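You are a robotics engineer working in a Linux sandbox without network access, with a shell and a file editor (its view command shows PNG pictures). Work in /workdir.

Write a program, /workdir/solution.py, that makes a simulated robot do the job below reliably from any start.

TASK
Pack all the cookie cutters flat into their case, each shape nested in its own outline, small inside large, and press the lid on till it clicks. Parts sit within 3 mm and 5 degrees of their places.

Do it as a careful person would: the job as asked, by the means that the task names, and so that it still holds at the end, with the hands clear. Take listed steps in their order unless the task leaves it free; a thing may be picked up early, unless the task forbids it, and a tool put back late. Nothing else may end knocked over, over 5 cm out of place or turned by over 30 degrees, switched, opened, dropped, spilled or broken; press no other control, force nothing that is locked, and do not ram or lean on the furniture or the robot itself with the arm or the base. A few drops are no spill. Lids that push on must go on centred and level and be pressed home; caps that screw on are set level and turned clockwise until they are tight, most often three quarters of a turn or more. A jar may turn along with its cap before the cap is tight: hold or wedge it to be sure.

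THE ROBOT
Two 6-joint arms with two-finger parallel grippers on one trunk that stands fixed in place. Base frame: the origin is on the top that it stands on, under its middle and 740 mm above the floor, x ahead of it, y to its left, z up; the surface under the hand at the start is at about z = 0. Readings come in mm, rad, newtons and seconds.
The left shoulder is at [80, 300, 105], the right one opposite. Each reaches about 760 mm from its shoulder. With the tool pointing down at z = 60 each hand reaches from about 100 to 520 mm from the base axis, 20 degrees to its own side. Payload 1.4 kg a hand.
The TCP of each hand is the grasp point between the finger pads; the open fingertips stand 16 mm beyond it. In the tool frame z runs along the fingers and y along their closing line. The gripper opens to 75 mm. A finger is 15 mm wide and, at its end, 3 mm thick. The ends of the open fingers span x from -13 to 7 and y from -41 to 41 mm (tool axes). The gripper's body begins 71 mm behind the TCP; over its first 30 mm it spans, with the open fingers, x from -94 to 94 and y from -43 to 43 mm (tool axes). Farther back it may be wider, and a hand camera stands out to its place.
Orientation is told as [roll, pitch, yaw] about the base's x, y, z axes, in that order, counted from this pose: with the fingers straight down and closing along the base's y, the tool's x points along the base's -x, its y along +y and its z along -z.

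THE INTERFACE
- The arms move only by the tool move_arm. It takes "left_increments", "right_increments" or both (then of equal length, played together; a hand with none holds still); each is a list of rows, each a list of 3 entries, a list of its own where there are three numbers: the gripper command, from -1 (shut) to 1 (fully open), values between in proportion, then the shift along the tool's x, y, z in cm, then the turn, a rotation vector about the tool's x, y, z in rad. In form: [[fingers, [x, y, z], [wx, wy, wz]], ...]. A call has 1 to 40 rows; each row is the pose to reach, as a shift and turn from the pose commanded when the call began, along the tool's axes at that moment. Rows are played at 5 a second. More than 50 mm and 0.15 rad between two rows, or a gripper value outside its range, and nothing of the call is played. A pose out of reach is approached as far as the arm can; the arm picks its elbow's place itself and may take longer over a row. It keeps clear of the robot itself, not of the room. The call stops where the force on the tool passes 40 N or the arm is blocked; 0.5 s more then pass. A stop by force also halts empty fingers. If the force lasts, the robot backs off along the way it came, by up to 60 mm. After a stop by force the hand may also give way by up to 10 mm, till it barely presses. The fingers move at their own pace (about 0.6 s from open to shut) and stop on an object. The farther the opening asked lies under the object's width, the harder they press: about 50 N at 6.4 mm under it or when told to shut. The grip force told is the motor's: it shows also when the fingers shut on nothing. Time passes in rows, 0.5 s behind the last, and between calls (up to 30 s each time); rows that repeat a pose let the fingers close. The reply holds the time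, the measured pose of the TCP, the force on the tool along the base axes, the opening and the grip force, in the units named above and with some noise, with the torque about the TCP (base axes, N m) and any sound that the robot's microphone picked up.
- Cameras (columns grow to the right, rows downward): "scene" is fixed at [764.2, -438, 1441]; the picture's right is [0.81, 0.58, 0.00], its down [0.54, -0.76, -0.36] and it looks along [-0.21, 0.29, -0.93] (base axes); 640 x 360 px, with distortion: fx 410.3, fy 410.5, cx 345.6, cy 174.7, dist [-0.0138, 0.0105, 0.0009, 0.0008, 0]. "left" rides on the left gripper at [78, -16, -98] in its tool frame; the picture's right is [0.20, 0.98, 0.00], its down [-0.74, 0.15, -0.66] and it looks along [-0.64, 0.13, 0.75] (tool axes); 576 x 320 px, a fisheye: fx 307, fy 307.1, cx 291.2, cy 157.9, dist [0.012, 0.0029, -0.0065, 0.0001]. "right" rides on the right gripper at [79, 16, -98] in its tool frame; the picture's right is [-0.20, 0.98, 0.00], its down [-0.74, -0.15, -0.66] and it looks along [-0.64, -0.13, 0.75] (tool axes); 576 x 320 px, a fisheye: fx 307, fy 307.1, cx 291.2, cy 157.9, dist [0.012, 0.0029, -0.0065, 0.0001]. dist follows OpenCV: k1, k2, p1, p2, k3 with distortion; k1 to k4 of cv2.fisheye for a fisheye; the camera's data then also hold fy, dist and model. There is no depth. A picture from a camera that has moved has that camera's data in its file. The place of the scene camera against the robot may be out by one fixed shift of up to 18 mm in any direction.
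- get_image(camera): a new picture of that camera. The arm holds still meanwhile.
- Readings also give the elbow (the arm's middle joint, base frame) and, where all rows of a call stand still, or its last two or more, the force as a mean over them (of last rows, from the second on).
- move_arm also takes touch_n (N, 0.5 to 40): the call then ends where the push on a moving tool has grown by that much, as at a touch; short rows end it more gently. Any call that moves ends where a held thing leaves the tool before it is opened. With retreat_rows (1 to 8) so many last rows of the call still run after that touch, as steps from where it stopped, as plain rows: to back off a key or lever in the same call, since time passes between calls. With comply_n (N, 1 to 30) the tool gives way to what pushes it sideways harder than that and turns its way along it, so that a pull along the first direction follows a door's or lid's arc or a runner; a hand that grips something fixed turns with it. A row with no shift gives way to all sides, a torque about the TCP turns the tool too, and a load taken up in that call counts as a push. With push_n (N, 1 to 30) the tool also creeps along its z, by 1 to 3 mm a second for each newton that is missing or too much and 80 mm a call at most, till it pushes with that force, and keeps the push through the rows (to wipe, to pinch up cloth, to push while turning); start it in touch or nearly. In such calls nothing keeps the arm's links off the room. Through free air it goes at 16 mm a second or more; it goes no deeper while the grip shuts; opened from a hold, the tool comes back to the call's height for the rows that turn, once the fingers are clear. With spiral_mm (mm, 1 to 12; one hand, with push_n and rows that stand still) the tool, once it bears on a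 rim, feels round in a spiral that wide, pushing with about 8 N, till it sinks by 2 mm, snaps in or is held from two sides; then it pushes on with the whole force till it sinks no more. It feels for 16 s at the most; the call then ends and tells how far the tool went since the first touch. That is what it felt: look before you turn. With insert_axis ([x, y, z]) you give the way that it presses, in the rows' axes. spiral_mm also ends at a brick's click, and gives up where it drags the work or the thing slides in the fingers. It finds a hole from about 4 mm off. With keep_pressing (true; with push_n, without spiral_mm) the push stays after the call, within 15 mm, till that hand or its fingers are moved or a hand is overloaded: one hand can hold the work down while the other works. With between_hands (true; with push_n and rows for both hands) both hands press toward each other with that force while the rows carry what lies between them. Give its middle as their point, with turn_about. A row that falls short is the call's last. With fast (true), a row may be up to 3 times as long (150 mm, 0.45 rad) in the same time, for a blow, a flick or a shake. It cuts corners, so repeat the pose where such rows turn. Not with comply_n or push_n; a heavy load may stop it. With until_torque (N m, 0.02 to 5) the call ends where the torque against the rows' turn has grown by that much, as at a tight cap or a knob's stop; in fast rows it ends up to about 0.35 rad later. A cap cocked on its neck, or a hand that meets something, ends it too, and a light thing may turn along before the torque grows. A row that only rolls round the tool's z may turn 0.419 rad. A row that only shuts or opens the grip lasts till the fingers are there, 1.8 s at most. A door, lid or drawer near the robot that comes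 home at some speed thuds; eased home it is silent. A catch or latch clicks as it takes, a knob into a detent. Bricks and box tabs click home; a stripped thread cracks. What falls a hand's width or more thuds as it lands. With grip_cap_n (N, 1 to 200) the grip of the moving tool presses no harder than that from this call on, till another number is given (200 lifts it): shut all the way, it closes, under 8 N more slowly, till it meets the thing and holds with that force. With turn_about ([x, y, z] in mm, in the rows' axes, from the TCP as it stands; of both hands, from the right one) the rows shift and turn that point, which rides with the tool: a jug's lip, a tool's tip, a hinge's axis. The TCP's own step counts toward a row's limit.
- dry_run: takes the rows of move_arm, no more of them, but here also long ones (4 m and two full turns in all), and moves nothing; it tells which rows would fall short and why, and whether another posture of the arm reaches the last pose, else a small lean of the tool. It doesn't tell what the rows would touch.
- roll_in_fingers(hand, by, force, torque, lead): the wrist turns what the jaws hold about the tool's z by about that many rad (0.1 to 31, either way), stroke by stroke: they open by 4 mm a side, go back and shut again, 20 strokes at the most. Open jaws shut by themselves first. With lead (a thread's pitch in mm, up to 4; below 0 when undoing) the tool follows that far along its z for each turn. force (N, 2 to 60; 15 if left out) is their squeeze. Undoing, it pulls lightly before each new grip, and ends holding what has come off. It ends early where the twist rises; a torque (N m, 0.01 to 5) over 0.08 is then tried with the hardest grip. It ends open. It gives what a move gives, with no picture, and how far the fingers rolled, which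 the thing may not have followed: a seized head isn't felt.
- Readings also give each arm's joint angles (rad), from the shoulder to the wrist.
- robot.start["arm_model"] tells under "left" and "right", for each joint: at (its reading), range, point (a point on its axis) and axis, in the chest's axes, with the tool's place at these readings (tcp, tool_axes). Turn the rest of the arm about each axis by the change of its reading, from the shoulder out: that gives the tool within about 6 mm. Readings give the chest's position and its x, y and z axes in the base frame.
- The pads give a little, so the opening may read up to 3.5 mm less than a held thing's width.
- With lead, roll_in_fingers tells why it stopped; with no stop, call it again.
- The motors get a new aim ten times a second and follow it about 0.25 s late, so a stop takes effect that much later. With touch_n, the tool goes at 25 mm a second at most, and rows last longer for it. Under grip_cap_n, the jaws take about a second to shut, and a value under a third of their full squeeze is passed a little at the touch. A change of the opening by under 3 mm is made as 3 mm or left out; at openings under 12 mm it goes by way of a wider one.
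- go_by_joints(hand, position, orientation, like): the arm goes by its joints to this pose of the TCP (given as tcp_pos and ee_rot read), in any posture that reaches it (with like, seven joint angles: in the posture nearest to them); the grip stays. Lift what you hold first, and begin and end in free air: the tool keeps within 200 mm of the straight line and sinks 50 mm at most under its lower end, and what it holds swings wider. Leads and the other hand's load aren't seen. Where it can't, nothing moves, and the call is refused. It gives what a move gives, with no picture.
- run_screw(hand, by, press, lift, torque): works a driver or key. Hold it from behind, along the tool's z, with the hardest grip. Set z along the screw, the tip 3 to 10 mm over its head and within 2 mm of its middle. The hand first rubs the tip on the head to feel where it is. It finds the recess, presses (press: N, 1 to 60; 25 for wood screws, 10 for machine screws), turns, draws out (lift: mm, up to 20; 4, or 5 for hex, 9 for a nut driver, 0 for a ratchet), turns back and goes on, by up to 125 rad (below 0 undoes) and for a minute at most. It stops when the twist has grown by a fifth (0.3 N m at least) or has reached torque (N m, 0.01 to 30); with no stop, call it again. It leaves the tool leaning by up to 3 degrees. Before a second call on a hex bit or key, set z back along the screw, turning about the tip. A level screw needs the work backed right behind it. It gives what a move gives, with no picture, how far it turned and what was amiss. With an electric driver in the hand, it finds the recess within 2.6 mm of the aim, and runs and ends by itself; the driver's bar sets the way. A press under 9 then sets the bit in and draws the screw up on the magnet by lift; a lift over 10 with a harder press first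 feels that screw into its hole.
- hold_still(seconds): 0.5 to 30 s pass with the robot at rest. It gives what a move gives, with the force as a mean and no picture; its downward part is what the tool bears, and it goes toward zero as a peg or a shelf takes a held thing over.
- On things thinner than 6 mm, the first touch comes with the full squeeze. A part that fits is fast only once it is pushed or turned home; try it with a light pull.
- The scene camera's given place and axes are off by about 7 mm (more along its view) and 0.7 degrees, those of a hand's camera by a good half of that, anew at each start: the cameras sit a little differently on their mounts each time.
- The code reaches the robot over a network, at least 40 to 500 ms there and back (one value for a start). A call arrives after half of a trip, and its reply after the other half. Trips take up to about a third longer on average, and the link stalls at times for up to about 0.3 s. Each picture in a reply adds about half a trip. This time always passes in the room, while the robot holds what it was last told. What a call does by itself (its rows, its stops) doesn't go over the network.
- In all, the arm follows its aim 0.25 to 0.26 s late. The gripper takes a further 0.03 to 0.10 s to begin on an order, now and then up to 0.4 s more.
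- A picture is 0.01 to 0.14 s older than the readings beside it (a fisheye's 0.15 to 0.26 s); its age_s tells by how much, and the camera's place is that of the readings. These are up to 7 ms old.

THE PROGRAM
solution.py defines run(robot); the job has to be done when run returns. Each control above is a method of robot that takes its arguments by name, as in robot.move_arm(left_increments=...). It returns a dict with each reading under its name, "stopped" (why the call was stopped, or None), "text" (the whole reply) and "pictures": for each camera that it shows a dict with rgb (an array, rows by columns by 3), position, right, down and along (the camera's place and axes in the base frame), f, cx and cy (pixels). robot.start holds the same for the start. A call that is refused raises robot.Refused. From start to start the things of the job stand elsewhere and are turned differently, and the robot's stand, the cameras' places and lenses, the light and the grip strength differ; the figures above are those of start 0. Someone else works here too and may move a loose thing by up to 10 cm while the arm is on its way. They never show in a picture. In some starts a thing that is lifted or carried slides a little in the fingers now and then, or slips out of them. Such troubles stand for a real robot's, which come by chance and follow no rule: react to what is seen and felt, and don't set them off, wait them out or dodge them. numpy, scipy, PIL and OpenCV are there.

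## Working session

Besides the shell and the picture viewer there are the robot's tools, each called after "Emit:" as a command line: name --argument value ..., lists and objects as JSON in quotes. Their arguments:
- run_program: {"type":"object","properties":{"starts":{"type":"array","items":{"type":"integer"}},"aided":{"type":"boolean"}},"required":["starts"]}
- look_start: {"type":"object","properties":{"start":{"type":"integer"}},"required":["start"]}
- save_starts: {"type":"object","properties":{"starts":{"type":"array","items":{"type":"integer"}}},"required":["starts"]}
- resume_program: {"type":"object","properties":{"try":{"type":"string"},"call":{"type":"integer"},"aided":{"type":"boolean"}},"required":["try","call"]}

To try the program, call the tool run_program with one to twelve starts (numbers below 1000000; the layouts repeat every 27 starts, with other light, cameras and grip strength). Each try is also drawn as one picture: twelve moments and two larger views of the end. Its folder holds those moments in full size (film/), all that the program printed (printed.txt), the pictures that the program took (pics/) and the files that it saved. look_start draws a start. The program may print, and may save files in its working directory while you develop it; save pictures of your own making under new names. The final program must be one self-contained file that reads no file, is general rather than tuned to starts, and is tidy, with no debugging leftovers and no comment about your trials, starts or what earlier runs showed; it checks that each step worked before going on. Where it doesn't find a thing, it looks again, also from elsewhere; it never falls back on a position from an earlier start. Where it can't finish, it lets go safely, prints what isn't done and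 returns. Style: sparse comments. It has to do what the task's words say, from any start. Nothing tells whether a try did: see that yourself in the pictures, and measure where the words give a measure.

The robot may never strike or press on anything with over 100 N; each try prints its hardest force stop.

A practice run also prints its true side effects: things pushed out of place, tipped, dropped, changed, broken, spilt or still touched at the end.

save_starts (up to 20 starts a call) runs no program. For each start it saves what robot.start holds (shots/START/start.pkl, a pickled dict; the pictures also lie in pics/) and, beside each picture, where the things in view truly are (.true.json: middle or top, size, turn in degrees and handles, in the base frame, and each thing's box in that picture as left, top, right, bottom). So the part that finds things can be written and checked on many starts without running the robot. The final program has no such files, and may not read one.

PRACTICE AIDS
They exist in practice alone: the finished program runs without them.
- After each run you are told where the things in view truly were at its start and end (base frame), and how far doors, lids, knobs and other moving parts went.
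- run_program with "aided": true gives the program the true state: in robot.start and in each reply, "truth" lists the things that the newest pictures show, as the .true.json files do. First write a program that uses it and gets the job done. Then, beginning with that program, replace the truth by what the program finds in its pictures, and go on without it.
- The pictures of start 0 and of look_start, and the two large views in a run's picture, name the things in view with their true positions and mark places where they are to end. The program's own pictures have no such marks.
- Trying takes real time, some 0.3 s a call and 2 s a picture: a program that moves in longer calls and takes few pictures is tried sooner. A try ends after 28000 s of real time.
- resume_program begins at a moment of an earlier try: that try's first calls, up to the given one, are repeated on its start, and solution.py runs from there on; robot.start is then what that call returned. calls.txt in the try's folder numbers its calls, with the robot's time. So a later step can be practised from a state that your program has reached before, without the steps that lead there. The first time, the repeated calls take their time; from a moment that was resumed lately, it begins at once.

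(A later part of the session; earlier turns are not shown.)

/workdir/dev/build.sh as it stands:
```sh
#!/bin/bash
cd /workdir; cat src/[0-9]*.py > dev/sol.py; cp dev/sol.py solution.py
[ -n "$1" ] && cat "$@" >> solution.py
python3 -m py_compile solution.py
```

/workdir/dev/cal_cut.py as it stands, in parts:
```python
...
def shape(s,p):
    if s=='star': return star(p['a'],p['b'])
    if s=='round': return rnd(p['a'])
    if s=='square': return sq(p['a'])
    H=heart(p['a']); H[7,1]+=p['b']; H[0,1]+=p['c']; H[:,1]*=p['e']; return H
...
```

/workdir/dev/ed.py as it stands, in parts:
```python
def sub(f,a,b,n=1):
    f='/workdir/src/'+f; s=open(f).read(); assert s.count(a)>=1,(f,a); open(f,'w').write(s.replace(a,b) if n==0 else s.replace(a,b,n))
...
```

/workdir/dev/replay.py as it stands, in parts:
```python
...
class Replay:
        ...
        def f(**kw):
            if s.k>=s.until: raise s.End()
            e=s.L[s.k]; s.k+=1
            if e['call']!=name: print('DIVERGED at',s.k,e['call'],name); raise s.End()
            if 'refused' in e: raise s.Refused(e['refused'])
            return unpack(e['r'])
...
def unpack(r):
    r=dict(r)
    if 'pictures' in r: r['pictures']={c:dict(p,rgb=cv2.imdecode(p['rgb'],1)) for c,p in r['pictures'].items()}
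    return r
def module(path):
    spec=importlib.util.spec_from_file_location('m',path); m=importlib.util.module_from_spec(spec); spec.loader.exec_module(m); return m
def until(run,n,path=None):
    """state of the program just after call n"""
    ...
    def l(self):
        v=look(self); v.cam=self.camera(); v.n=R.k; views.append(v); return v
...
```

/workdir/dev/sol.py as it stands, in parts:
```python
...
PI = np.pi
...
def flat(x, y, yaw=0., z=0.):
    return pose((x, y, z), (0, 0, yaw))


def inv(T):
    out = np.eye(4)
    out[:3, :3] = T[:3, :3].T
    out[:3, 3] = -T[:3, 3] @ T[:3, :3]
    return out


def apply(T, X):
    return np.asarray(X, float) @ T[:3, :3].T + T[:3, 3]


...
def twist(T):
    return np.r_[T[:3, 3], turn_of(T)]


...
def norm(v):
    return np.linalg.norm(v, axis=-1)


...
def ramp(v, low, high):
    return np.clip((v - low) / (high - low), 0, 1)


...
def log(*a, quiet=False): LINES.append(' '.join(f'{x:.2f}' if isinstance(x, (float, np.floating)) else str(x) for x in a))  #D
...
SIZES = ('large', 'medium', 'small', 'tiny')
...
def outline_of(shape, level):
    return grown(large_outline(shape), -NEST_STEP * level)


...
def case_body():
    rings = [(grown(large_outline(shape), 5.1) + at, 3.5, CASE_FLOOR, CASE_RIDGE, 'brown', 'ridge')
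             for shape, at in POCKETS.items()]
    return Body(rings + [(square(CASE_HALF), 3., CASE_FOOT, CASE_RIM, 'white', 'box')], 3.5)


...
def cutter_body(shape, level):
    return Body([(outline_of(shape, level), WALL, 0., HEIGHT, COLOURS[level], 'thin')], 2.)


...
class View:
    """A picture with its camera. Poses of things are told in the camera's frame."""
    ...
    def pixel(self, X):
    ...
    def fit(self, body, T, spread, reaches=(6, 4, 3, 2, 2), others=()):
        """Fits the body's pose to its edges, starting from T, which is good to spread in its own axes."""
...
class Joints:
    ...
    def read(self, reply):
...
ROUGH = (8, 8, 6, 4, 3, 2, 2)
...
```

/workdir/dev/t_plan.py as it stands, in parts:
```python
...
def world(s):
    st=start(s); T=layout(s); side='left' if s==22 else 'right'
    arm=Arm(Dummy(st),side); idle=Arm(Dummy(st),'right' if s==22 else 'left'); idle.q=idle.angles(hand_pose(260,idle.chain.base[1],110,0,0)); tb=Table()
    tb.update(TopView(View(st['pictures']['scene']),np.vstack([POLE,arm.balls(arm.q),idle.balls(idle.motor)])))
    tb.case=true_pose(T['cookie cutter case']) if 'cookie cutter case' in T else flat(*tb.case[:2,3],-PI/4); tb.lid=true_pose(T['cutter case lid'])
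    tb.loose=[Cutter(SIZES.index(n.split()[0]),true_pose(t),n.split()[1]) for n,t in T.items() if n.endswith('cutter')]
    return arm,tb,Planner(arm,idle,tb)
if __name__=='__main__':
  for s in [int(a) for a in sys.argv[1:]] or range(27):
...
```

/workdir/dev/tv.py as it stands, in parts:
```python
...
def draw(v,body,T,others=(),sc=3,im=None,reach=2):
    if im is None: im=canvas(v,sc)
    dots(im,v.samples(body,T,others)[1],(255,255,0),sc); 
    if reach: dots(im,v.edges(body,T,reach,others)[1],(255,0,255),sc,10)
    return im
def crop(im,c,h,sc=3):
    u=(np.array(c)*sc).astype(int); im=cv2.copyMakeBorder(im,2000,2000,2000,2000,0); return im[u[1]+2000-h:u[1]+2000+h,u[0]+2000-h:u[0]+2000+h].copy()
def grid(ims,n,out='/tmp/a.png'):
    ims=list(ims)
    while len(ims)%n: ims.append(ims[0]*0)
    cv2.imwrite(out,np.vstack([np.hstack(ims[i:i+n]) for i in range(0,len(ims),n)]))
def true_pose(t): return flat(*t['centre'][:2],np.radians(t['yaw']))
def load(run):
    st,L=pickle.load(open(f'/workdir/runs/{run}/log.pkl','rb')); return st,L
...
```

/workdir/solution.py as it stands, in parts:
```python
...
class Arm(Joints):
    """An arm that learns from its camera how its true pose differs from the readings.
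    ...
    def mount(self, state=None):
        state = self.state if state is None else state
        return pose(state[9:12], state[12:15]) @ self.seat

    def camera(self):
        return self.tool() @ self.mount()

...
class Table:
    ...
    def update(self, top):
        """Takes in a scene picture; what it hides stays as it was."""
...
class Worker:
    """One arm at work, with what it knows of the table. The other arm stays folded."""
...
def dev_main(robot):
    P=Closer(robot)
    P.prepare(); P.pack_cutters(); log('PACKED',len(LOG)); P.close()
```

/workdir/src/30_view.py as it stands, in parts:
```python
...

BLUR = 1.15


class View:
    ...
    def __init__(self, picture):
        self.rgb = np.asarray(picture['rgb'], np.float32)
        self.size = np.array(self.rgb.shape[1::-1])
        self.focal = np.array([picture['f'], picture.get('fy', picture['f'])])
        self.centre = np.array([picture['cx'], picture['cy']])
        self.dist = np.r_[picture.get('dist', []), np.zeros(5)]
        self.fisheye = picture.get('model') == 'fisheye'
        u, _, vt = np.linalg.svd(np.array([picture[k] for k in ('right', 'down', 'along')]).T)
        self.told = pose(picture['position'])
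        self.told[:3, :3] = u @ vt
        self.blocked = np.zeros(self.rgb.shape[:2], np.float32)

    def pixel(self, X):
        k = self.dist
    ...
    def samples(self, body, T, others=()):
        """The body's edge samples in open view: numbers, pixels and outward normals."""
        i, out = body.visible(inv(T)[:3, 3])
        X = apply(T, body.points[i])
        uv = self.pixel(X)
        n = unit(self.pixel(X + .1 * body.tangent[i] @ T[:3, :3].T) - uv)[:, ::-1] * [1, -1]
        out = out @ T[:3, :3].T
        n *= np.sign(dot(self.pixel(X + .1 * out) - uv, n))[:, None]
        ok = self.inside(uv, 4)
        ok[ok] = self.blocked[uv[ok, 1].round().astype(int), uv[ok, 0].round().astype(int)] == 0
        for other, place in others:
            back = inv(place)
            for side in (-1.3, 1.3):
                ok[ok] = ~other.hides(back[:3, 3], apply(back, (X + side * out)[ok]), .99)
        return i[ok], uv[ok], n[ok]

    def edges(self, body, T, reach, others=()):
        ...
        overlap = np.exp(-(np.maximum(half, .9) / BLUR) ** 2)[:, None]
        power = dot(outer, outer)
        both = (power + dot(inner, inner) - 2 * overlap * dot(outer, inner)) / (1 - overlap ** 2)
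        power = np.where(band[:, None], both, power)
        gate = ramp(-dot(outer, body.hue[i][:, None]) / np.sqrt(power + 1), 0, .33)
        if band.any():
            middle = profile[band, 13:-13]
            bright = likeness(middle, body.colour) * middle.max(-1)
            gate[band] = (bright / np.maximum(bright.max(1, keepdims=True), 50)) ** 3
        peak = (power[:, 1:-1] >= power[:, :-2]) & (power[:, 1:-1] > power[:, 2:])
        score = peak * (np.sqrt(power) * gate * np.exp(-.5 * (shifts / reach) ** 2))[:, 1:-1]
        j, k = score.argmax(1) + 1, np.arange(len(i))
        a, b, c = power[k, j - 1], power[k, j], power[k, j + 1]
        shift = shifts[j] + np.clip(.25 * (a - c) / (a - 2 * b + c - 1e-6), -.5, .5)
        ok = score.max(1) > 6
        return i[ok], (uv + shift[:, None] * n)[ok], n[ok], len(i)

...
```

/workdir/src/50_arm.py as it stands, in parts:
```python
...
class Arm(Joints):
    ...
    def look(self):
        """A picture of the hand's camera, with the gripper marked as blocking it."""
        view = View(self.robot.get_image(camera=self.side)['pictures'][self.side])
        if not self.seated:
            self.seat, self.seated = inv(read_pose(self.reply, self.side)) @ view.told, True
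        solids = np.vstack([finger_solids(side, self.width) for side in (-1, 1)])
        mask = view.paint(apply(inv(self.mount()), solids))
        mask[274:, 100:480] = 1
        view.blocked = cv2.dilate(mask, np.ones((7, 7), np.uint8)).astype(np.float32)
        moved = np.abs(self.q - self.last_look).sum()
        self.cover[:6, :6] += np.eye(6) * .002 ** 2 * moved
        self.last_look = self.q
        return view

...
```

```bash
cd /workdir/runs && sed -n '674,704p' 013_start24/log.txt | sed 's/  */ /g' | cut -c1-170; cd ../dev; python3 - <<'E'
from replay import *
import tv,re
from tv import grid
np.set_printoptions(precision=1,suppress=True,linewidth=200)
R=Replay('013_start24')
T=open('/workdir/runs/013_start24/log.txt').read().split('\n')
ns=[int(l[1:].split()[0]) for l in T[668:704] if l.startswith('#')]
print(ns)
ims=[]
for n in ns[:4]:
    r=unpack(R.L[n-1]['r']); im=r['pictures']['right']['rgb'][...,::-1]; ims.append(im)
grid(ims,2)
for n in range(ns[0]-1,ns[3]):
    e=R.L[n-1]; r=e['r']; 
    if e['call']=='get_image': continue
    print(n,r.get('right_tcp_pos'),r.get('right_ee_rot'),r.get('right_force'), r.get('right_joint angles'),[(t['centre'],t['yaw'],t['tilt']) for t in r.get('truth',[]) if 'square' in t['name'] and 'large' not in t['name']])
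E
```

```text
passed 22.00 [-0.2 -0.6 18.6 8.4 -2.1 4.5]
#355 right
held 0.85 93 [ 0. 0. 0. 0.1 -0.8 0.9]
case 0.70 175 [-0.1 0.1 -0. -0.5 -1.9 -0.3]
line up 8.50 [ -0.1 -1.3 10.4 8.9 -15.4 23. ] 7.00
nudge [ 0. 31.2 0. -5.9 5.9 18.5] [ 2.2 13. -6.7 -12.5 -2. 16.9] [ 0. 6.6 0. 11.1 28.7 13.1]
nudge [ 0. 29.5 0. 11.6 7.7 0. ] [-0.5 21.4 -9.4 -0.4 3.1 -0.5] [ 0. 11.6 0. 11.9 33.7 0. ]
nudge [ 0. 28.8 0. 17.5 4.5 0. ] [ 0.4 14.1 -13.1 10.7 1.8 -0.3] [ 0. 16.6 0. 16.9 38.7 0. ]
nudge [ 0. 28.5 0. 18.7 3.6 4.8] [ 0.4 15.9 -14. 11.7 1.9 1.1] [ 0. 21.6 0. 21.9 42.8 14.7]
nudge [ 0. 0. 23.1 0. 0. -3. ] [-0.3 -4.9 3.9 -3.4 -1.7 -6.9] [ 0. 0. 22.9 0. 0. 18.2]
#361 right
held 0.85 94 [ -0.4 -1.1 -0.7 -10.4 15.3 -13.8]
case 0.71 179 [-0.5 0.7 -0.1 -0.2 -2.5 -3.3]
line up 8.50 [ -3.4 -8.6 7.2 22.7 -12.2 1.6] 17.49
nudge [ 0. 28.4 0. 25.2 6.2 0. ] [ -0.3 19. -17.2 16.1 2.2 -0.3] [ 0. 26.6 0. 26.9 45.3 0. ]
nudge [ 0. 0. 26.6 0. 4. 0. ] [ 1.4 -7.7 7.2 -7. 1.5 0.4] [ 0. 0. 27.9 0. 50.3 0. ]
nudge [ 0. 0. 26.7 0. 3.4 0. ] [ 0.7 -8.6 8. -7.3 1.6 -0.2] [ 0. 0. 32.9 0. 54.1 0. ]
nudge [ 0. 28.5 0. 24.9 2.6 0. ] [ -0.3 20.6 -19.1 16.5 2. 0.1] [ 0. 31.6 0. 31.9 56.9 0. ]
nudge [ 0. 0. 27.6 0. 0. 0. ] [ -1.7 -15.6 14.1 -12.4 -1.9 -0.2] [ 0. 0. 37.9 0. 0. 0. ]
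#367 right
held 0.83 92 [ 0. -0. 0. -1.1 -1.3 0.9]
case 0.72 181 [-0.2 0.4 0. 0.6 -2.2 -1.4]
line up 8.50 [ -4.4 -8.3 7.2 29. -12.3 1.8] 17.72
nudge [ 0. 0. 23.9 4.8 0. -4.1] [ 2.4 -11.1 10.7 -8.9 -0.2 -7.2] [ 0. 0. 42.9 36.9 0. 14.3]
nudge [ 0. 28.3 0. 25.1 0. 0. ] [ -0.2 22.1 -20.4 18.3 -0. -0.6] [ 0. 36.6 0. 41.9 0. 0. ]
nudge [ 0. 0. 27.3 0. 0. 0. ] [ 0.3 -15.6 14.6 -13.4 0.1 -0.2] [ 0. 0. 47.9 0. 0. 0. ]
nudge [ 0. 28.3 0. 25.7 0. 0. ] [ -2.1 24.3 -22.9 20.5 0.1 0. ] [ 0. 41.3 0. 46.9 0. 0. ]
nudge [ 0. 0. 24.5 4.5 0. 0. ] [ 1.3 -10.7 10.4 -8.3 0.2 -0.1] [ 0. 0. 52.9 51.9 0. 0. ]
#373 right
held 0.85 94 [ 0. 0.1 0.1 -1.6 -1.1 0.8]
case 0.74 186 [-0.2 0.2 -0.3 1.2 -1.5 -0.6]
[354, 355, 361, 367, 373]
353 [264.3, -241.7, 53.4] [0.037, -0.215, 0.763] [-0.5, -0.1, -0.5] [0.271, -0.208, 0.0, 2.279, 0.895, 1.436, -0.485] [([268.0, -236.0, 42.0], -134.0, 2), ([270.0, -233.0, 19.0], -135.0, 0)]
356 [267.9, -239.0, 52.8] [0.04, -0.221, 0.749] [-2.3, 0.9, 3.1] [0.272, -0.194, 0.0, 2.274, 0.883, 1.435, -0.468] [([272.0, -233.0, 41.0], -135.0, 2), ([272.0, -231.0, 22.0], -135.0, 12)]
357 [269.9, -239.1, 50.7] [0.042, -0.21, 0.747] [0.6, 0.3, 3.6] [0.272, -0.173, 0.0, 2.264, 0.883, 1.438, -0.469] [([274.0, -233.0, 39.0], -135.0, 2), ([273.0, -232.0, 27.0], -135.0, 32)]
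358 [270.7, -239.1, 51.0] [0.046, -0.199, 0.747] [-0.7, 0.0, 5.2] [0.272, -0.159, 0.0, 2.251, 0.894, 1.44, -0.469] [([274.0, -233.0, 40.0], -135.0, 3), ([273.0, -232.0, 27.0], -135.0, 32)]
359 [271.5, -239.0, 51.3] [0.051, -0.185, 0.745] [-1.1, -0.3, 5.9] [0.272, -0.143, 0.0, 2.238, 0.906, 1.442, -0.468] [([275.0, -233.0, 40.0], -135.0, 4), ([274.0, -232.0, 27.0], -135.0, 33)]
360 [271.4, -239.1, 51.3] [0.049, -0.19, 0.752] [0.3, -0.6, 5.4] [0.272, -0.148, 0.0, 2.241, 0.902, 1.44, -0.475] [([275.0, -233.0, 40.0], -135.0, 3), ([274.0, -233.0, 27.0], -134.0, 33)]
362 [272.0, -239.5, 51.7] [0.056, -0.173, 0.751] [-0.6, 0.8, 4.9] [0.272, -0.129, 0.0, 2.224, 0.918, 1.442, -0.475] [([276.0, -233.0, 40.0], -135.0, 4), ([274.0, -233.0, 27.0], -134.0, 34)]
363 [271.7, -239.5, 51.5] [0.05, -0.18, 0.752] [-0.2, 0.3, 5.4] [0.274, -0.136, 0.0, 2.231, 0.911, 1.443, -0.475] [([275.0, -233.0, 40.0], -135.0, 4), ([274.0, -233.0, 27.0], -134.0, 33)]
364 [271.5, -239.6, 51.2] [0.045, -0.186, 0.754] [0.5, -0.1, 5.5] [0.274, -0.145, 0.0, 2.239, 0.904, 1.445, -0.475] [([275.0, -234.0, 40.0], -135.0, 3), ([274.0, -233.0, 27.0], -134.0, 33)]
365 [272.4, -239.8, 51.8] [0.052, -0.169, 0.752] [-0.1, -0.5, 4.8] [0.274, -0.124, 0.0, 2.22, 0.92, 1.447, -0.475] [([276.0, -234.0, 40.0], -135.0, 5), ([275.0, -233.0, 27.0], -134.0, 34)]
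366 [271.9, -240.0, 51.4] [0.047, -0.182, 0.752] [-2.1, -0.8, 4.4] [0.272, -0.14, 0.0, 2.234, 0.908, 1.445, -0.475] [([275.0, -234.0, 40.0], -135.0, 4), ([274.0, -234.0, 27.0], -134.0, 33)]
```

View /tmp/a.png

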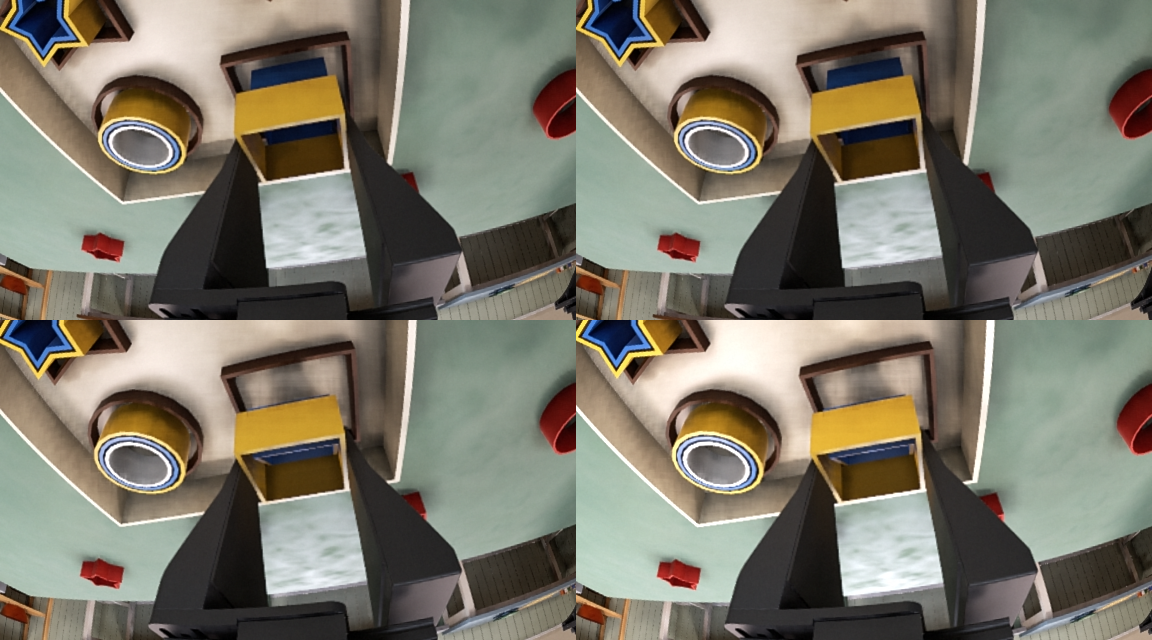

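```bash
cd /workdir/runs && sed -n '630,668p' 013_start24/log.txt | grep -v '^nudge\|^follow\|^case' | sed 's/  */ /g' | cut -c1-170; cd ../dev; cat t15.py; python3 - <<'E'
from replay import *
import tv
m,W,views=until('013_start24',355)
ims=[]
v=views[-2]
print(v.n)
im=tv.draw(v,W.held.body,W.sight,sc=5)
cv2.imwrite('/tmp/a.png',tv.crop(im,(290,130),420,5))
print(m.twist(W.grasp), W.arm.width)
E
```

```text
held 0.84 93 [ 0.3 -5. -4.5 -35.7 9.5 -8.5]
 nest 2 0.94 0.94 47 [ -0.2 -0.7 0.1 -0.9 -5.3 -3137.8]
line up 25.50 [ -0.1 0.4 2.1 -12.3 16.8 -8.3] 1.66
#340 right
held 0.81 90 [ 0.1 0. 0. -0.1 -5.2 4. ]
 nest 2 0.92 0.92 49 [ -0.3 -0.7 -0. 1.5 -0. -3137.7]
line up 25.50 [ 0.5 -0.1 -0.2 -6.5 5.2 -6.1] 0.94
#342 right
held 0.81 89 [ 0.9 0.2 0.3 -5.8 -32.8 34.6]
 nest 2 0.76 0.48 45 [ -0.4 -1.6 -0.2 -0.4 11.4 -3137.2]
passed 22.00 [-1.1 -2.3 18.3 6.2 -0.5 6.5]
#343 right
held 0.85 93 [ 0. -0.1 -0. -0.2 0.4 -0.3]
 nest 2 0.75 0.66 44 [ -0.4 -1.6 -0.2 -0.7 10.8 -3137. ]
line up 25.50 [ -0.3 -2.1 -6.9 0.1 -33.3 40.7] 6.15
#347 right
held 0.83 92 [ -1.1 -0.3 -0.3 0.6 35. -36.3]
 nest 2 0.98 0.98 47 [ -0.3 -1. -0.1 3.8 -0.5 -3134.8]
line up 25.50 [ -1.3 -1.2 -0.2 -14.5 12.1 -37.4] 3.66
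#352 right
held 0.83 92 [ 0.1 0. 0. 0.3 -1.7 2.1]
 nest 2 0.92 0.92 49 [ -0.2 -1. -0.1 1.1 -0.1 -3137.2]
line up 25.50 [ -0. -0.2 -0.3 -11.7 8.6 4.8] 0.69
from replay import *
from tv import canvas,dots,crop,grid
import sys
ims=[]
for run,ns in (('011_start24',(33,42,60)),('011_start12',(None,))):
  for n in ns:
    if n is None: n=[k+1 for k,e in enumerate(Replay(run).L) if e['call']=='get_image' and e['kw']['camera']=='right'][-1]
    m,P,V=until(run,n); v=V[-1]; im=canvas(v)
    ims.append(crop(im,(291,130),300))
    if P.held: 
        T=m.inv(P.arm.mount())@P.grasp; b=P.held.body
        dots(im,v.samples(b,T)[1],(255,255,0)); dots(im,v.edges(b,T,2)[1],(255,0,255),3,10)
    ims.append(crop(im,(291,130),300))
grid([cv2.resize(i,None,fx=.7,fy=.7,interpolation=cv2.INTER_AREA) for i in ims],4)
Trying again: the small blue cutter is not where it seemed to be.
354
[-1.2  0.2 29.6 -2.1 -2.1  0.3] 43.5
```

View /tmp/a.png

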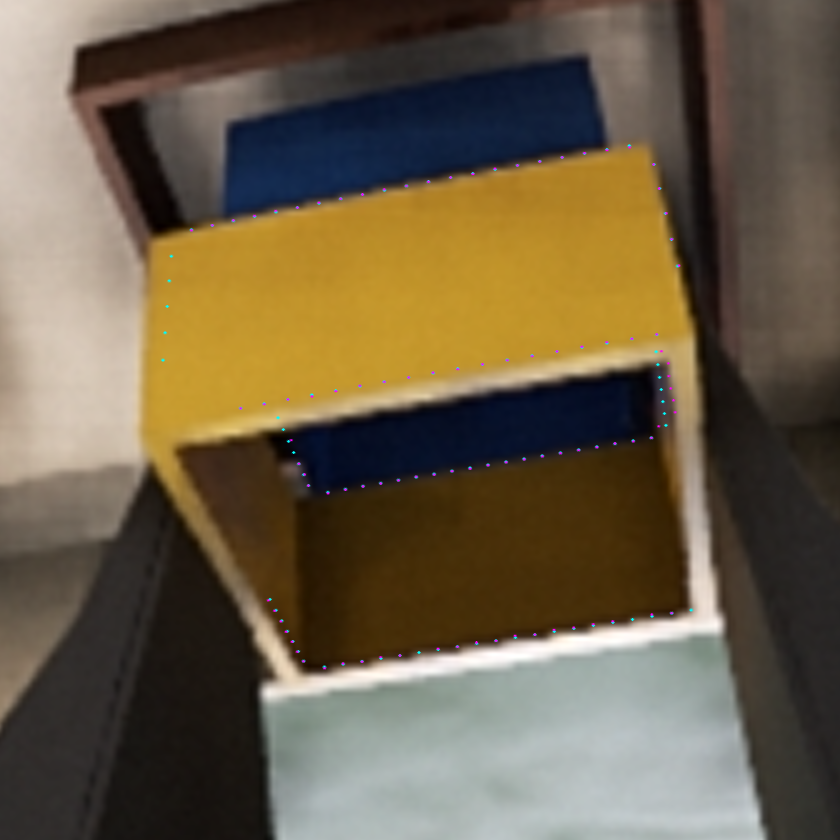

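```bash
cd /workdir/dev && cat > mkset.py <<'E'
"""collects fits of cutters from aided runs: python3 mkset.py RUN..."""
from replay import *
import sys,io,contextlib
for run in sys.argv[1:]:
    m=module(f'/workdir/runs/{run}/solution.py'); R=Replay(run); keep=[]; out=[]; cur={}
    init=m.Worker.__init__
    def spy(self,robot): keep.append(self); init(self,robot)
    m.Worker.__init__=spy
    look=m.Arm.look
    def l(self):
        v=look(self); W=keep[0]
        cur.clear(); cur.update(n=R.k,side=self.side,blocked=np.packbits(v.blocked>0),cam=self.camera(),mount=self.mount(),case=None,width=self.width,
            held=(W.held.shape,W.held.level,W.sight) if W.held is not None else None,tcase=W.table.case,
            nests=[(c.shape,c.level,c.place) for n in W.table.nests.values() for c in n],fits=[])
        out.append(dict(cur)); return v
    m.Arm.look=l
    sc=m.Worker.see_case
    def see_case(self,view,*a,**k):
        T=sc(self,view,*a,**k); out[-1]['case']=T; return T
    m.Worker.see_case=see_case
    sa=m.Worker.see_again
    def see_again(self,c):
        p=(c.shape,c.level,c.place.copy())
        try: return sa(self,c)
        finally: out[-1]['again']=p
    m.Worker.see_again=see_again
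    try:
        with contextlib.redirect_stdout(io.StringIO()): m.dev_main(R)
    except (R.End,m.Trouble,RuntimeError) as e: print(run,'end',R.k,len(R.L),e)
    for o in out:
        r=R.L[o['n']-1]['r']; o['pic']=r['pictures'][o['side']]; o['truth']={t['name']:t for t in r.get('truth',[])}; o['run']=run
    pickle.dump(out,open(f'/workdir/sets/{run}.pkl','wb'))
E
mkdir -p ../sets; time (python3 mkset.py 013_start24 013_start22 & python3 mkset.py 013_start6 013_start3 ; wait)
```

```text
013_start6 end 456 456 the small heart cutter does not show in its pocket
013_start3 end 459 459 there is no clear way to the large round cutterTraceback (most recent call last):
  File "/workdir/dev/mkset.py", line 28, in <module>
    with contextlib.redirect_stdout(io.StringIO()): m.dev_main(R)
                                                    ~~~~~~~~~~^^^
  File "/workdir/runs/013_start24/solution.py", line 1804, in dev_main
    P.prepare(); P.pack_cutters(); log('PACKED',len(LOG)); P.close()
                                                           ~~~~~~~^^
  File "/workdir/runs/013_start24/solution.py", line 1763, in close
    self.fetch_lid()
    ~~~~~~~~~~~~~~^^
  File "/workdir/runs/013_start24/solution.py", line 1736, in fetch_lid
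    self.pick(lid, grips, self.see_lid)
    ~~~~~~~~~^^^^^^^^^^^^^^^^^^^^^^^^^^
  File "/workdir/runs/013_start24/solution.py", line 1461, in pick
    self.take(thing, grip)
    ~~~~~~~~~^^^^^^^^^^^^^
  File "/workdir/runs/013_start24/solution.py", line 1423, in take
    self.see_held(self.look(), known=False)
                  ~~~~~~~~~^^
  File "/workdir/runs/013_start24/solution.py", line 1313, in look
    view = self.arm.look()
  File "/workdir/dev/mkset.py", line 13, in l
    held=(W.held.shape,W.held.level,W.sight) if W.held is not None else None,tcase=W.table.case,
                       ^^^^^^^^^^^^
AttributeError: 'Lid' object has no attribute 'level'

real	1m14.005s
user	2m4.143s
sys	0m0.854s
```

```bash
cd /workdir/dev && sed -i "s/W.held.level,W.sight/getattr(W.held,'level',0),W.sight/" mkset.py && (python3 mkset.py 013_start24 & python3 mkset.py 013_start22 ; wait); cat > evalset.py <<'E'
from tv import *
from replay import unpack
import glob,sys
def view(o):
    v=View(dict(o['pic'],rgb=cv2.imdecode(o['pic']['rgb'],1))); v.blocked=np.unpackbits(o['blocked'])[:320*576].reshape(320,576).astype(np.float32); return v
def allsets(pat='*'): return [o for f in sorted(glob.glob(f'/workdir/sets/{pat}.pkl')) for o in pickle.load(open(f,'rb'))]
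def mid(shape,level):
    P=outline_of(shape,level); return np.r_[(P.max(0)+P.min(0))/2,11]
def name(shape,level): return f'{SIZES[level]} {shape} cutter'
def err(o,shape,level,T):
    """fitted centre minus true centre, in the base frame's axes"""
    t=o['truth'].get(name(shape,level)); c=o['truth'].get('cookie cutter case')
    if not t or not c or o['case'] is None: return None
    return apply(true_pose(c)@inv(o['case'])@T,mid(shape,level))-t['centre']
if __name__=='__main__':
    rows=[]
    for o in allsets():
        if o['held'] and o['held'][0]!='lid' and o['case'] is not None:
            s,l,T=o['held']; v=view(o); f=v.fit(cutter_body(s,l),T,(4,4,4,.08,.08,.1),ROUGH); e=err(o,s,l,f.place)
            if e is not None: rows.append((o['run'],s,l,o['n'],f.share,*e))
    for key,g in itertools.groupby(rows,lambda r:r[:3]):
        g=list(g); A=np.array([r[4:] for r in g]); E=norm(A[:,1:])
        print(key[0][4:],key[1],key[2],len(g),f'share {A[:,0].mean():.2f} min {A[:,0].min():.2f} err {np.median(E):.1f} max {E.max():.1f} @{g[E.argmax()][3]} dz {np.median(A[:,3]):.1f}')
E
python3 evalset.py
```

```text
013_start22 end 126 126 the arm was stopped
013_start24 end 681 681 the arm was stopped
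start22 round 3 4 share 0.72 min 0.48 err 1.9 max 5.3 @40 dz -1.7
start22 star 2 4 share 0.88 min 0.67 err 4.4 max 4.6 @77 dz -0.6
start24 round 3 3 share 0.66 min 0.54 err 2.0 max 3.9 @36 dz -0.4
start24 star 2 6 share 0.90 min 0.87 err 4.1 max 4.8 @65 dz -1.2
start24 square 2 4 share 0.98 min 0.97 err 1.5 max 2.0 @90 dz -1.0
start24 heart 2 3 share 0.84 min 0.70 err 2.1 max 2.3 @111 dz -1.7
start24 round 2 7 share 0.82 min 0.59 err 1.1 max 1.6 @159 dz -0.5
start24 round 1 6 share 0.89 min 0.78 err 0.9 max 1.4 @196 dz -0.5
start24 star 1 6 share 0.87 min 0.78 err 1.0 max 1.6 @216 dz -0.4
start24 heart 1 29 share 0.74 min 0.67 err 0.8 max 1.3 @304 dz -0.1
start24 square 1 32 share 0.76 min 0.63 err 5.7 max 7.2 @367 dz -4.1
start24 square 0 9 share 0.73 min 0.57 err 1.3 max 2.0 @474 dz -1.0
start24 round 0 7 share 0.74 min 0.65 err 1.1 max 1.5 @503 dz -0.1
start24 heart 0 7 share 0.78 min 0.49 err 1.0 max 1.5 @565 dz -0.9
start24 star 0 29 share 0.75 min 0.70 err 5.6 max 5.9 @627 dz 0.0
start3 round 3 7 share 0.51 min 0.41 err 3.0 max 6.8 @38 dz -1.2
start3 star 2 3 share 0.85 min 0.77 err 3.5 max 4.3 @60 dz -2.2
start3 heart 2 4 share 0.77 min 0.70 err 2.9 max 3.5 @86 dz -2.4
start3 square 2 4 share 0.86 min 0.75 err 1.0 max 1.4 @129 dz 0.2
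start3 round 2 6 share 0.73 min 0.54 err 1.1 max 1.4 @179 dz -0.7
start3 star 1 7 share 0.85 min 0.77 err 4.3 max 4.6 @204 dz -0.9
start3 heart 1 6 share 0.78 min 0.62 err 1.2 max 1.4 @240 dz -0.7
start3 square 1 7 share 0.81 min 0.61 err 1.1 max 1.2 @268 dz 0.3
start3 round 1 6 share 0.81 min 0.67 err 0.8 max 1.2 @313 dz -0.2
start3 square 0 6 share 0.75 min 0.50 err 1.0 max 2.2 @346 dz 0.4
start3 heart 0 14 share 0.70 min 0.53 err 1.1 max 2.9 @369 dz -0.7
start3 star 0 7 share 0.81 min 0.64 err 5.8 max 5.9 @440 dz -0.4
start6 round 3 8 share 0.54 min 0.32 err 2.2 max 4.9 @27 dz 1.9
start6 heart 2 15 share 0.93 min 0.84 err 1.1 max 2.8 @198 dz -0.7
start6 square 2 4 share 0.93 min 0.78 err 1.4 max 5.2 @214 dz -0.1
start6 star 2 3 share 0.78 min 0.75 err 2.0 max 2.2 @272 dz -1.0
start6 round 2 7 share 0.78 min 0.61 err 0.8 max 1.5 @310 dz -0.6
start6 star 1 8 share 0.88 min 0.78 err 4.1 max 4.3 @352 dz -1.2
start6 round 1 7 share 0.81 min 0.68 err 0.6 max 1.1 @401 dz -0.5
start6 heart 1 6 share 0.97 min 0.91 err 0.9 max 1.4 @444 dz 0.4
```

```bash
cd /workdir/dev && python3 - <<'E'
import re
s=open('evalset.py').read()
s=s.replace("return apply(true_pose(c)@inv(o['case'])@T,mid(shape,level))-t['centre']",
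"return min((apply(true_pose(c)@inv(o['case'])@T@flat(0,0,k*2*PI/5),mid(shape,level))-t['centre'] for k in range(5 if shape=='star' else 1)),key=norm)")
s=s.replace("f=v.fit(cutter_body(s,l),T,(4,4,4,.08,.08,.1),ROUGH)","f=v.fit(cutter_body(s,l),T,(4,4,4,.08,.08,.1),ROUGH)")
s=s[:s.index("    for key,g")]+'''    out=[]
    for key,g in itertools.groupby(rows,lambda r:r[:3]):
        g=list(g); A=np.array([r[4:] for r in g]); E=norm(A[:,1:])
        out.append(f'{key[0][9:]} {key[1][:2]}{key[2]} s{A[:,0].mean():.2f} e{np.median(E):.1f}/{E.max():.1f}@{g[E.argmax()][3]}')
    print(' | '.join(out)); A=np.array([r[4:] for r in rows]); print('mean share',A[:,0].mean(),'err>2.2',(norm(A[:,1:])>2.2).sum(),len(A))
'''
open('evalset.py','w').write(s)
E
python3 evalset.py; cat ed.py; python3 - <<'E'
from evalset import *
S=allsets(); ims=[]
want=[('013_start24',304),('013_start24',474),('013_start24',565),('013_start24',627),('013_start3',369),('013_start3',346),('013_start3',179),('013_start3',38),('013_start6',27),('013_start6',214),('013_start3',86),('013_start6',198)]
for w in want:
    o=[o for o in S if (o['run'],o['n'])==w][0]; v=view(o); s,l,T=o['held']; b=cutter_body(s,l)
    f=v.fit(b,T,(4,4,4,.08,.08,.1),ROUGH); im=crop(draw(v,b,f.place,sc=3),v.pixel(apply(f.place,(0,0,11))),200); cv2.putText(im,f'{w[1]} {f.share:.2f}',(5,20),0,.6,(255,255,255),2); ims.append(im)
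grid(ims,4)
E
```

```text
22 ro3 s0.72 e1.9/5.3@40 | 22 st2 s0.88 e1.0/1.4@81 | 24 ro3 s0.66 e2.0/3.9@36 | 24 st2 s0.90 e1.5/2.2@65 | 24 sq2 s0.98 e1.5/2.0@90 | 24 he2 s0.84 e2.1/2.3@111 | 24 ro2 s0.82 e1.1/1.6@159 | 24 ro1 s0.89 e0.9/1.4@196 | 24 st1 s0.87 e1.0/1.6@216 | 24 he1 s0.74 e0.8/1.3@304 | 24 sq1 s0.76 e5.7/7.2@367 | 24 sq0 s0.73 e1.3/2.0@474 | 24 ro0 s0.74 e1.1/1.5@503 | 24 he0 s0.78 e1.0/1.5@565 | 24 st0 s0.75 e1.0/1.9@596 | 3 ro3 s0.51 e3.0/6.8@38 | 3 st2 s0.85 e2.2/2.9@60 | 3 he2 s0.77 e2.9/3.5@86 | 3 sq2 s0.86 e1.0/1.4@129 | 3 ro2 s0.73 e1.1/1.4@179 | 3 st1 s0.85 e1.2/1.7@201 | 3 he1 s0.78 e1.2/1.4@240 | 3 sq1 s0.81 e1.1/1.2@268 | 3 ro1 s0.81 e0.8/1.2@313 | 3 sq0 s0.75 e1.0/2.2@346 | 3 he0 s0.70 e1.1/2.9@369 | 3 st0 s0.81 e0.6/0.8@426 | 6 ro3 s0.54 e2.2/4.9@27 | 6 he2 s0.93 e1.1/2.8@198 | 6 sq2 s0.93 e1.4/5.2@214 | 6 st2 s0.78 e1.3/1.8@272 | 6 ro2 s0.78 e0.8/1.5@310 | 6 st1 s0.88 e1.4/1.6@371 | 6 ro1 s0.81 e0.6/1.1@401 | 6 he1 s0.97 e0.9/1.4@444
mean share 0.7818558397463432 err>2.2 53 291
def sub(f,a,b,n=1):
    f='/workdir/src/'+f; s=open(f).read(); assert s.count(a)>=1,(f,a); open(f,'w').write(s.replace(a,b) if n==0 else s.replace(a,b,n))
def between(f,a,b,new):
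    """replaces from the start of a up to the start of b"""
    f='/workdir/src/'+f; s=open(f).read(); i=s.index(a); j=s.index(b,i) if b else len(s); open(f,'w').write(s[:i]+new+s[j:])
```

View /tmp/a.png

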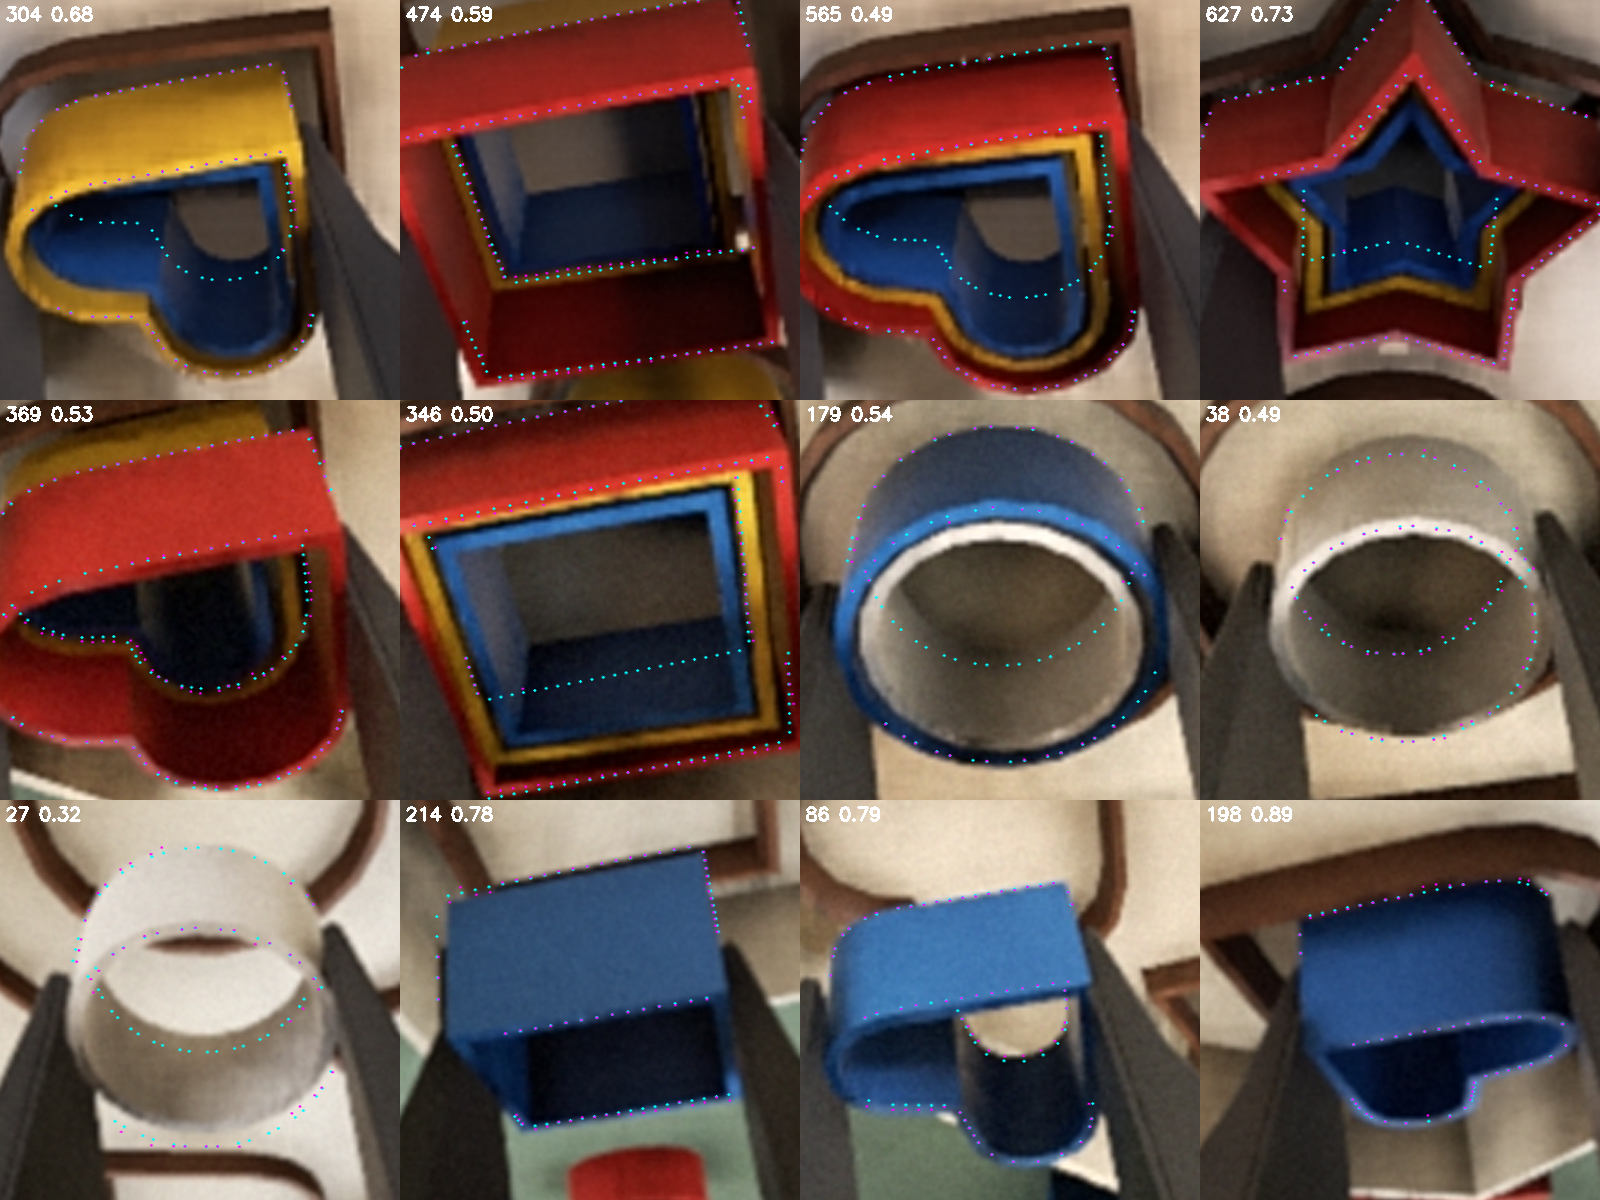

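```bash
cd /workdir/dev && python3 - <<'E'
from ed import *
sub('30_view.py',"""        self.blocked = np.zeros(self.rgb.shape[:2], np.float32)
""","""        self.blocked = np.zeros(self.rgb.shape[:2], np.float32)
        self.mount, self.slot = np.eye(4), 0.
""")
sub('30_view.py',"""        ok[ok] = self.blocked[uv[ok, 1].round().astype(int), uv[ok, 0].round().astype(int)] == 0
""","""        between_fingers = (np.abs(apply(self.mount, X)[:, 1]) < self.slot) & (uv[:, 1] < PALM_ROW)
        ok[ok] = between_fingers[ok] | (self.blocked[tuple(uv[ok, ::-1].round().astype(int).T)] == 0)
""")
sub('30_view.py',"BLUR = 1.15\n","BLUR, PALM_ROW = 1.15, 270\n")
sub('30_view.py',"""            gate[band] = (bright / np.maximum(bright.max(1, keepdims=True), 50)) ** 3
""","""            pale, k = profile[band].min(-1), np.arange(13, len(steps) - 13)
            aside = np.minimum(2 * half[band] + 4, 13).astype(int)[:, None]
            glare = pale[:, k] - np.maximum(*(np.take_along_axis(pale, k + way * aside, 1) for way in (-1, 1)))
            gate[band] = np.maximum((bright / np.maximum(bright.max(1, keepdims=True), 50)) ** 3,
                                    GL * ramp(glare, 15, 45) * ramp(pale[:, k], 90, 140))
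""")
sub('30_view.py',"BLUR, PALM_ROW = 1.15, 270\n","BLUR, PALM_ROW = 1.15, 270\nimport os; GL=float(os.environ.get('GL',.8))  #D\n")
sub('50_arm.py',"""        mask[274:, 100:480] = 1
        view.blocked = cv2.dilate(mask, np.ones((7, 7), np.uint8)).astype(np.float32)
""","""        mask[PALM_ROW + 3:, 100:480] = 1
        view.blocked = cv2.dilate(mask, np.ones((7, 7), np.uint8)).astype(np.float32)
        view.mount, view.slot = self.mount(), (self.width / 2 + 2) * (self.width > 28)
""")
s=open('evalset.py').read()
s=s.replace("astype(np.float32); return v","astype(np.float32); v.mount,v.slot=o['mount'],(o['width']/2+2)*(o['width']>28); return v")
s=s.replace("f=v.fit(cutter_body(s,l),T,(4,4,4,.08,.08,.1),ROUGH)","f=v.fit(cutter_body(s,l),T,(4,4,4,.08,.08,.1),ROUGH,hiders(o,s))")
s=s.replace("def mid(","def hiders(o,s): return [(cutter_body(a,b),o['case']@p) for a,b,p in o['nests'] if a==s]+[(case_body(),o['case'])] if o['case'] is not None else []\ndef mid(")
open('evalset.py','w').write(s)
E
./build.sh; GL=0 python3 evalset.py > /tmp/g0 & GL=.8 python3 evalset.py; wait; cat /tmp/g0
```

```text
22 ro3 s0.70 e1.9/4.3@40 | 22 st2 s0.93 e1.1/1.6@81 | 24 ro3 s0.66 e1.8/2.5@36 | 24 st2 s0.91 e1.6/2.3@65 | 24 sq2 s0.96 e1.5/2.0@90 | 24 he2 s0.73 e2.1/2.4@111 | 24 ro2 s0.88 e1.4/1.5@165 | 24 ro1 s0.95 e0.9/1.4@196 | 24 st1 s0.95 e1.1/1.7@216 | 24 he1 s0.88 e0.8/1.3@296 | 24 sq1 s0.88 e0.6/1.6@430 | 24 sq0 s0.88 e1.2/1.7@487 | 24 ro0 s0.88 e1.1/1.3@514 | 24 he0 s0.90 e1.1/1.7@565 | 24 st0 s0.89 e1.0/1.9@596 | 3 ro3 s0.47 e3.1/6.3@38 | 3 st2 s0.84 e2.1/2.7@60 | 3 he2 s0.64 e2.9/3.5@86 | 3 sq2 s0.81 e0.9/1.3@129 | 3 ro2 s0.77 e1.1/1.4@179 | 3 st1 s0.89 e1.1/1.6@201 | 3 he1 s0.90 e1.4/1.7@244 | 3 sq1 s0.90 e0.9/1.1@263 | 3 ro1 s0.89 e0.7/1.2@313 | 3 sq0 s0.88 e0.8/0.9@335 |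 3 he0 s0.93 e1.2/1.5@381 | 3 st0 s0.87 e0.6/0.7@426 | 6 ro3 s0.47 e1.6/2.7@42 | 6 he2 s0.88 e1.4/3.0@198 | 6 sq2 s0.89 e0.6/1.6@225 | 6 st2 s0.76 e1.5/1.9@272 | 6 ro2 s0.84 e0.8/4.4@331 | 6 st1 s0.94 e1.3/1.5@366 | 6 ro1 s0.90 e0.7/1.1@386 | 6 he1 s0.93 e0.7/1.2@444
mean share 0.856793395329437 err>2.2 17 291
22 ro3 s0.70 e1.9/4.3@40 | 22 st2 s0.92 e1.1/1.6@81 | 24 ro3 s0.66 e1.8/2.5@36 | 24 st2 s0.91 e1.6/2.3@65 | 24 sq2 s0.96 e1.5/2.0@90 | 24 he2 s0.73 e2.1/2.4@111 | 24 ro2 s0.91 e1.3/1.5@165 | 24 ro1 s0.95 e0.9/1.4@196 | 24 st1 s0.95 e1.1/1.7@216 | 24 he1 s0.88 e0.8/1.3@296 | 24 sq1 s0.66 e2.2/6.1@340 | 24 sq0 s0.88 e1.2/1.7@487 | 24 ro0 s0.89 e1.1/1.3@514 | 24 he0 s0.90 e1.1/1.7@565 | 24 st0 s0.89 e1.0/1.9@596 | 3 ro3 s0.47 e3.1/6.3@38 | 3 st2 s0.84 e2.1/2.7@60 | 3 he2 s0.69 e2.9/3.5@86 | 3 sq2 s0.81 e0.9/1.3@129 | 3 ro2 s0.81 e1.1/1.5@179 | 3 st1 s0.89 e1.1/1.6@201 | 3 he1 s0.90 e1.4/1.7@244 | 3 sq1 s0.90 e0.9/1.1@263 | 3 ro1 s0.88 e0.7/1.2@313 | 3 sq0 s0.88 e0.8/0.9@335 | 3 he0 s0.93 e1.2/1.5@381 | 3 st0 s0.87 e0.6/0.7@426 | 6 ro3 s0.47 e1.6/2.7@42 | 6 he2 s0.88 e1.5/3.0@198 | 6 sq2 s0.90 e0.6/1.6@225 | 6 st2 s0.76 e1.5/1.9@272 | 6 ro2 s0.85 e0.7/1.4@310 | 6 st1 s0.94 e1.3/1.5@366 | 6 ro1 s0.90 e0.7/1.1@386 | 6 he1 s0.93 e0.7/1.2@444
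mean share 0.8356841533190932 err>2.2 31 291
```

```bash
cd /workdir/dev && cat > ov.py <<'E'
from evalset import *
S=allsets(); ims=[]
for a in sys.argv[1:]:
    r,n=a.split(':'); o=[o for o in S if o['run'].endswith(r) and o['n']==int(n)][-1]; v=view(o); s,l,T=o['held']; b=cutter_body(s,l); H=hiders(o,s)
    f=v.fit(b,T,(4,4,4,.08,.08,.1),ROUGH,H); im=crop(draw(v,b,f.place,H,sc=4),v.pixel(apply(f.place,(0,0,11))),240,4); cv2.putText(im,f'{a} {f.share:.2f} {err(o,s,l,f.place)}',(5,20),0,.6,(255,255,255),2); ims.append(im)
grid(ims,3)
E
python3 ov.py t3:86 t3:60 t6:198 t6:331 t24:111 t3:38
```

```text
(no output)
```

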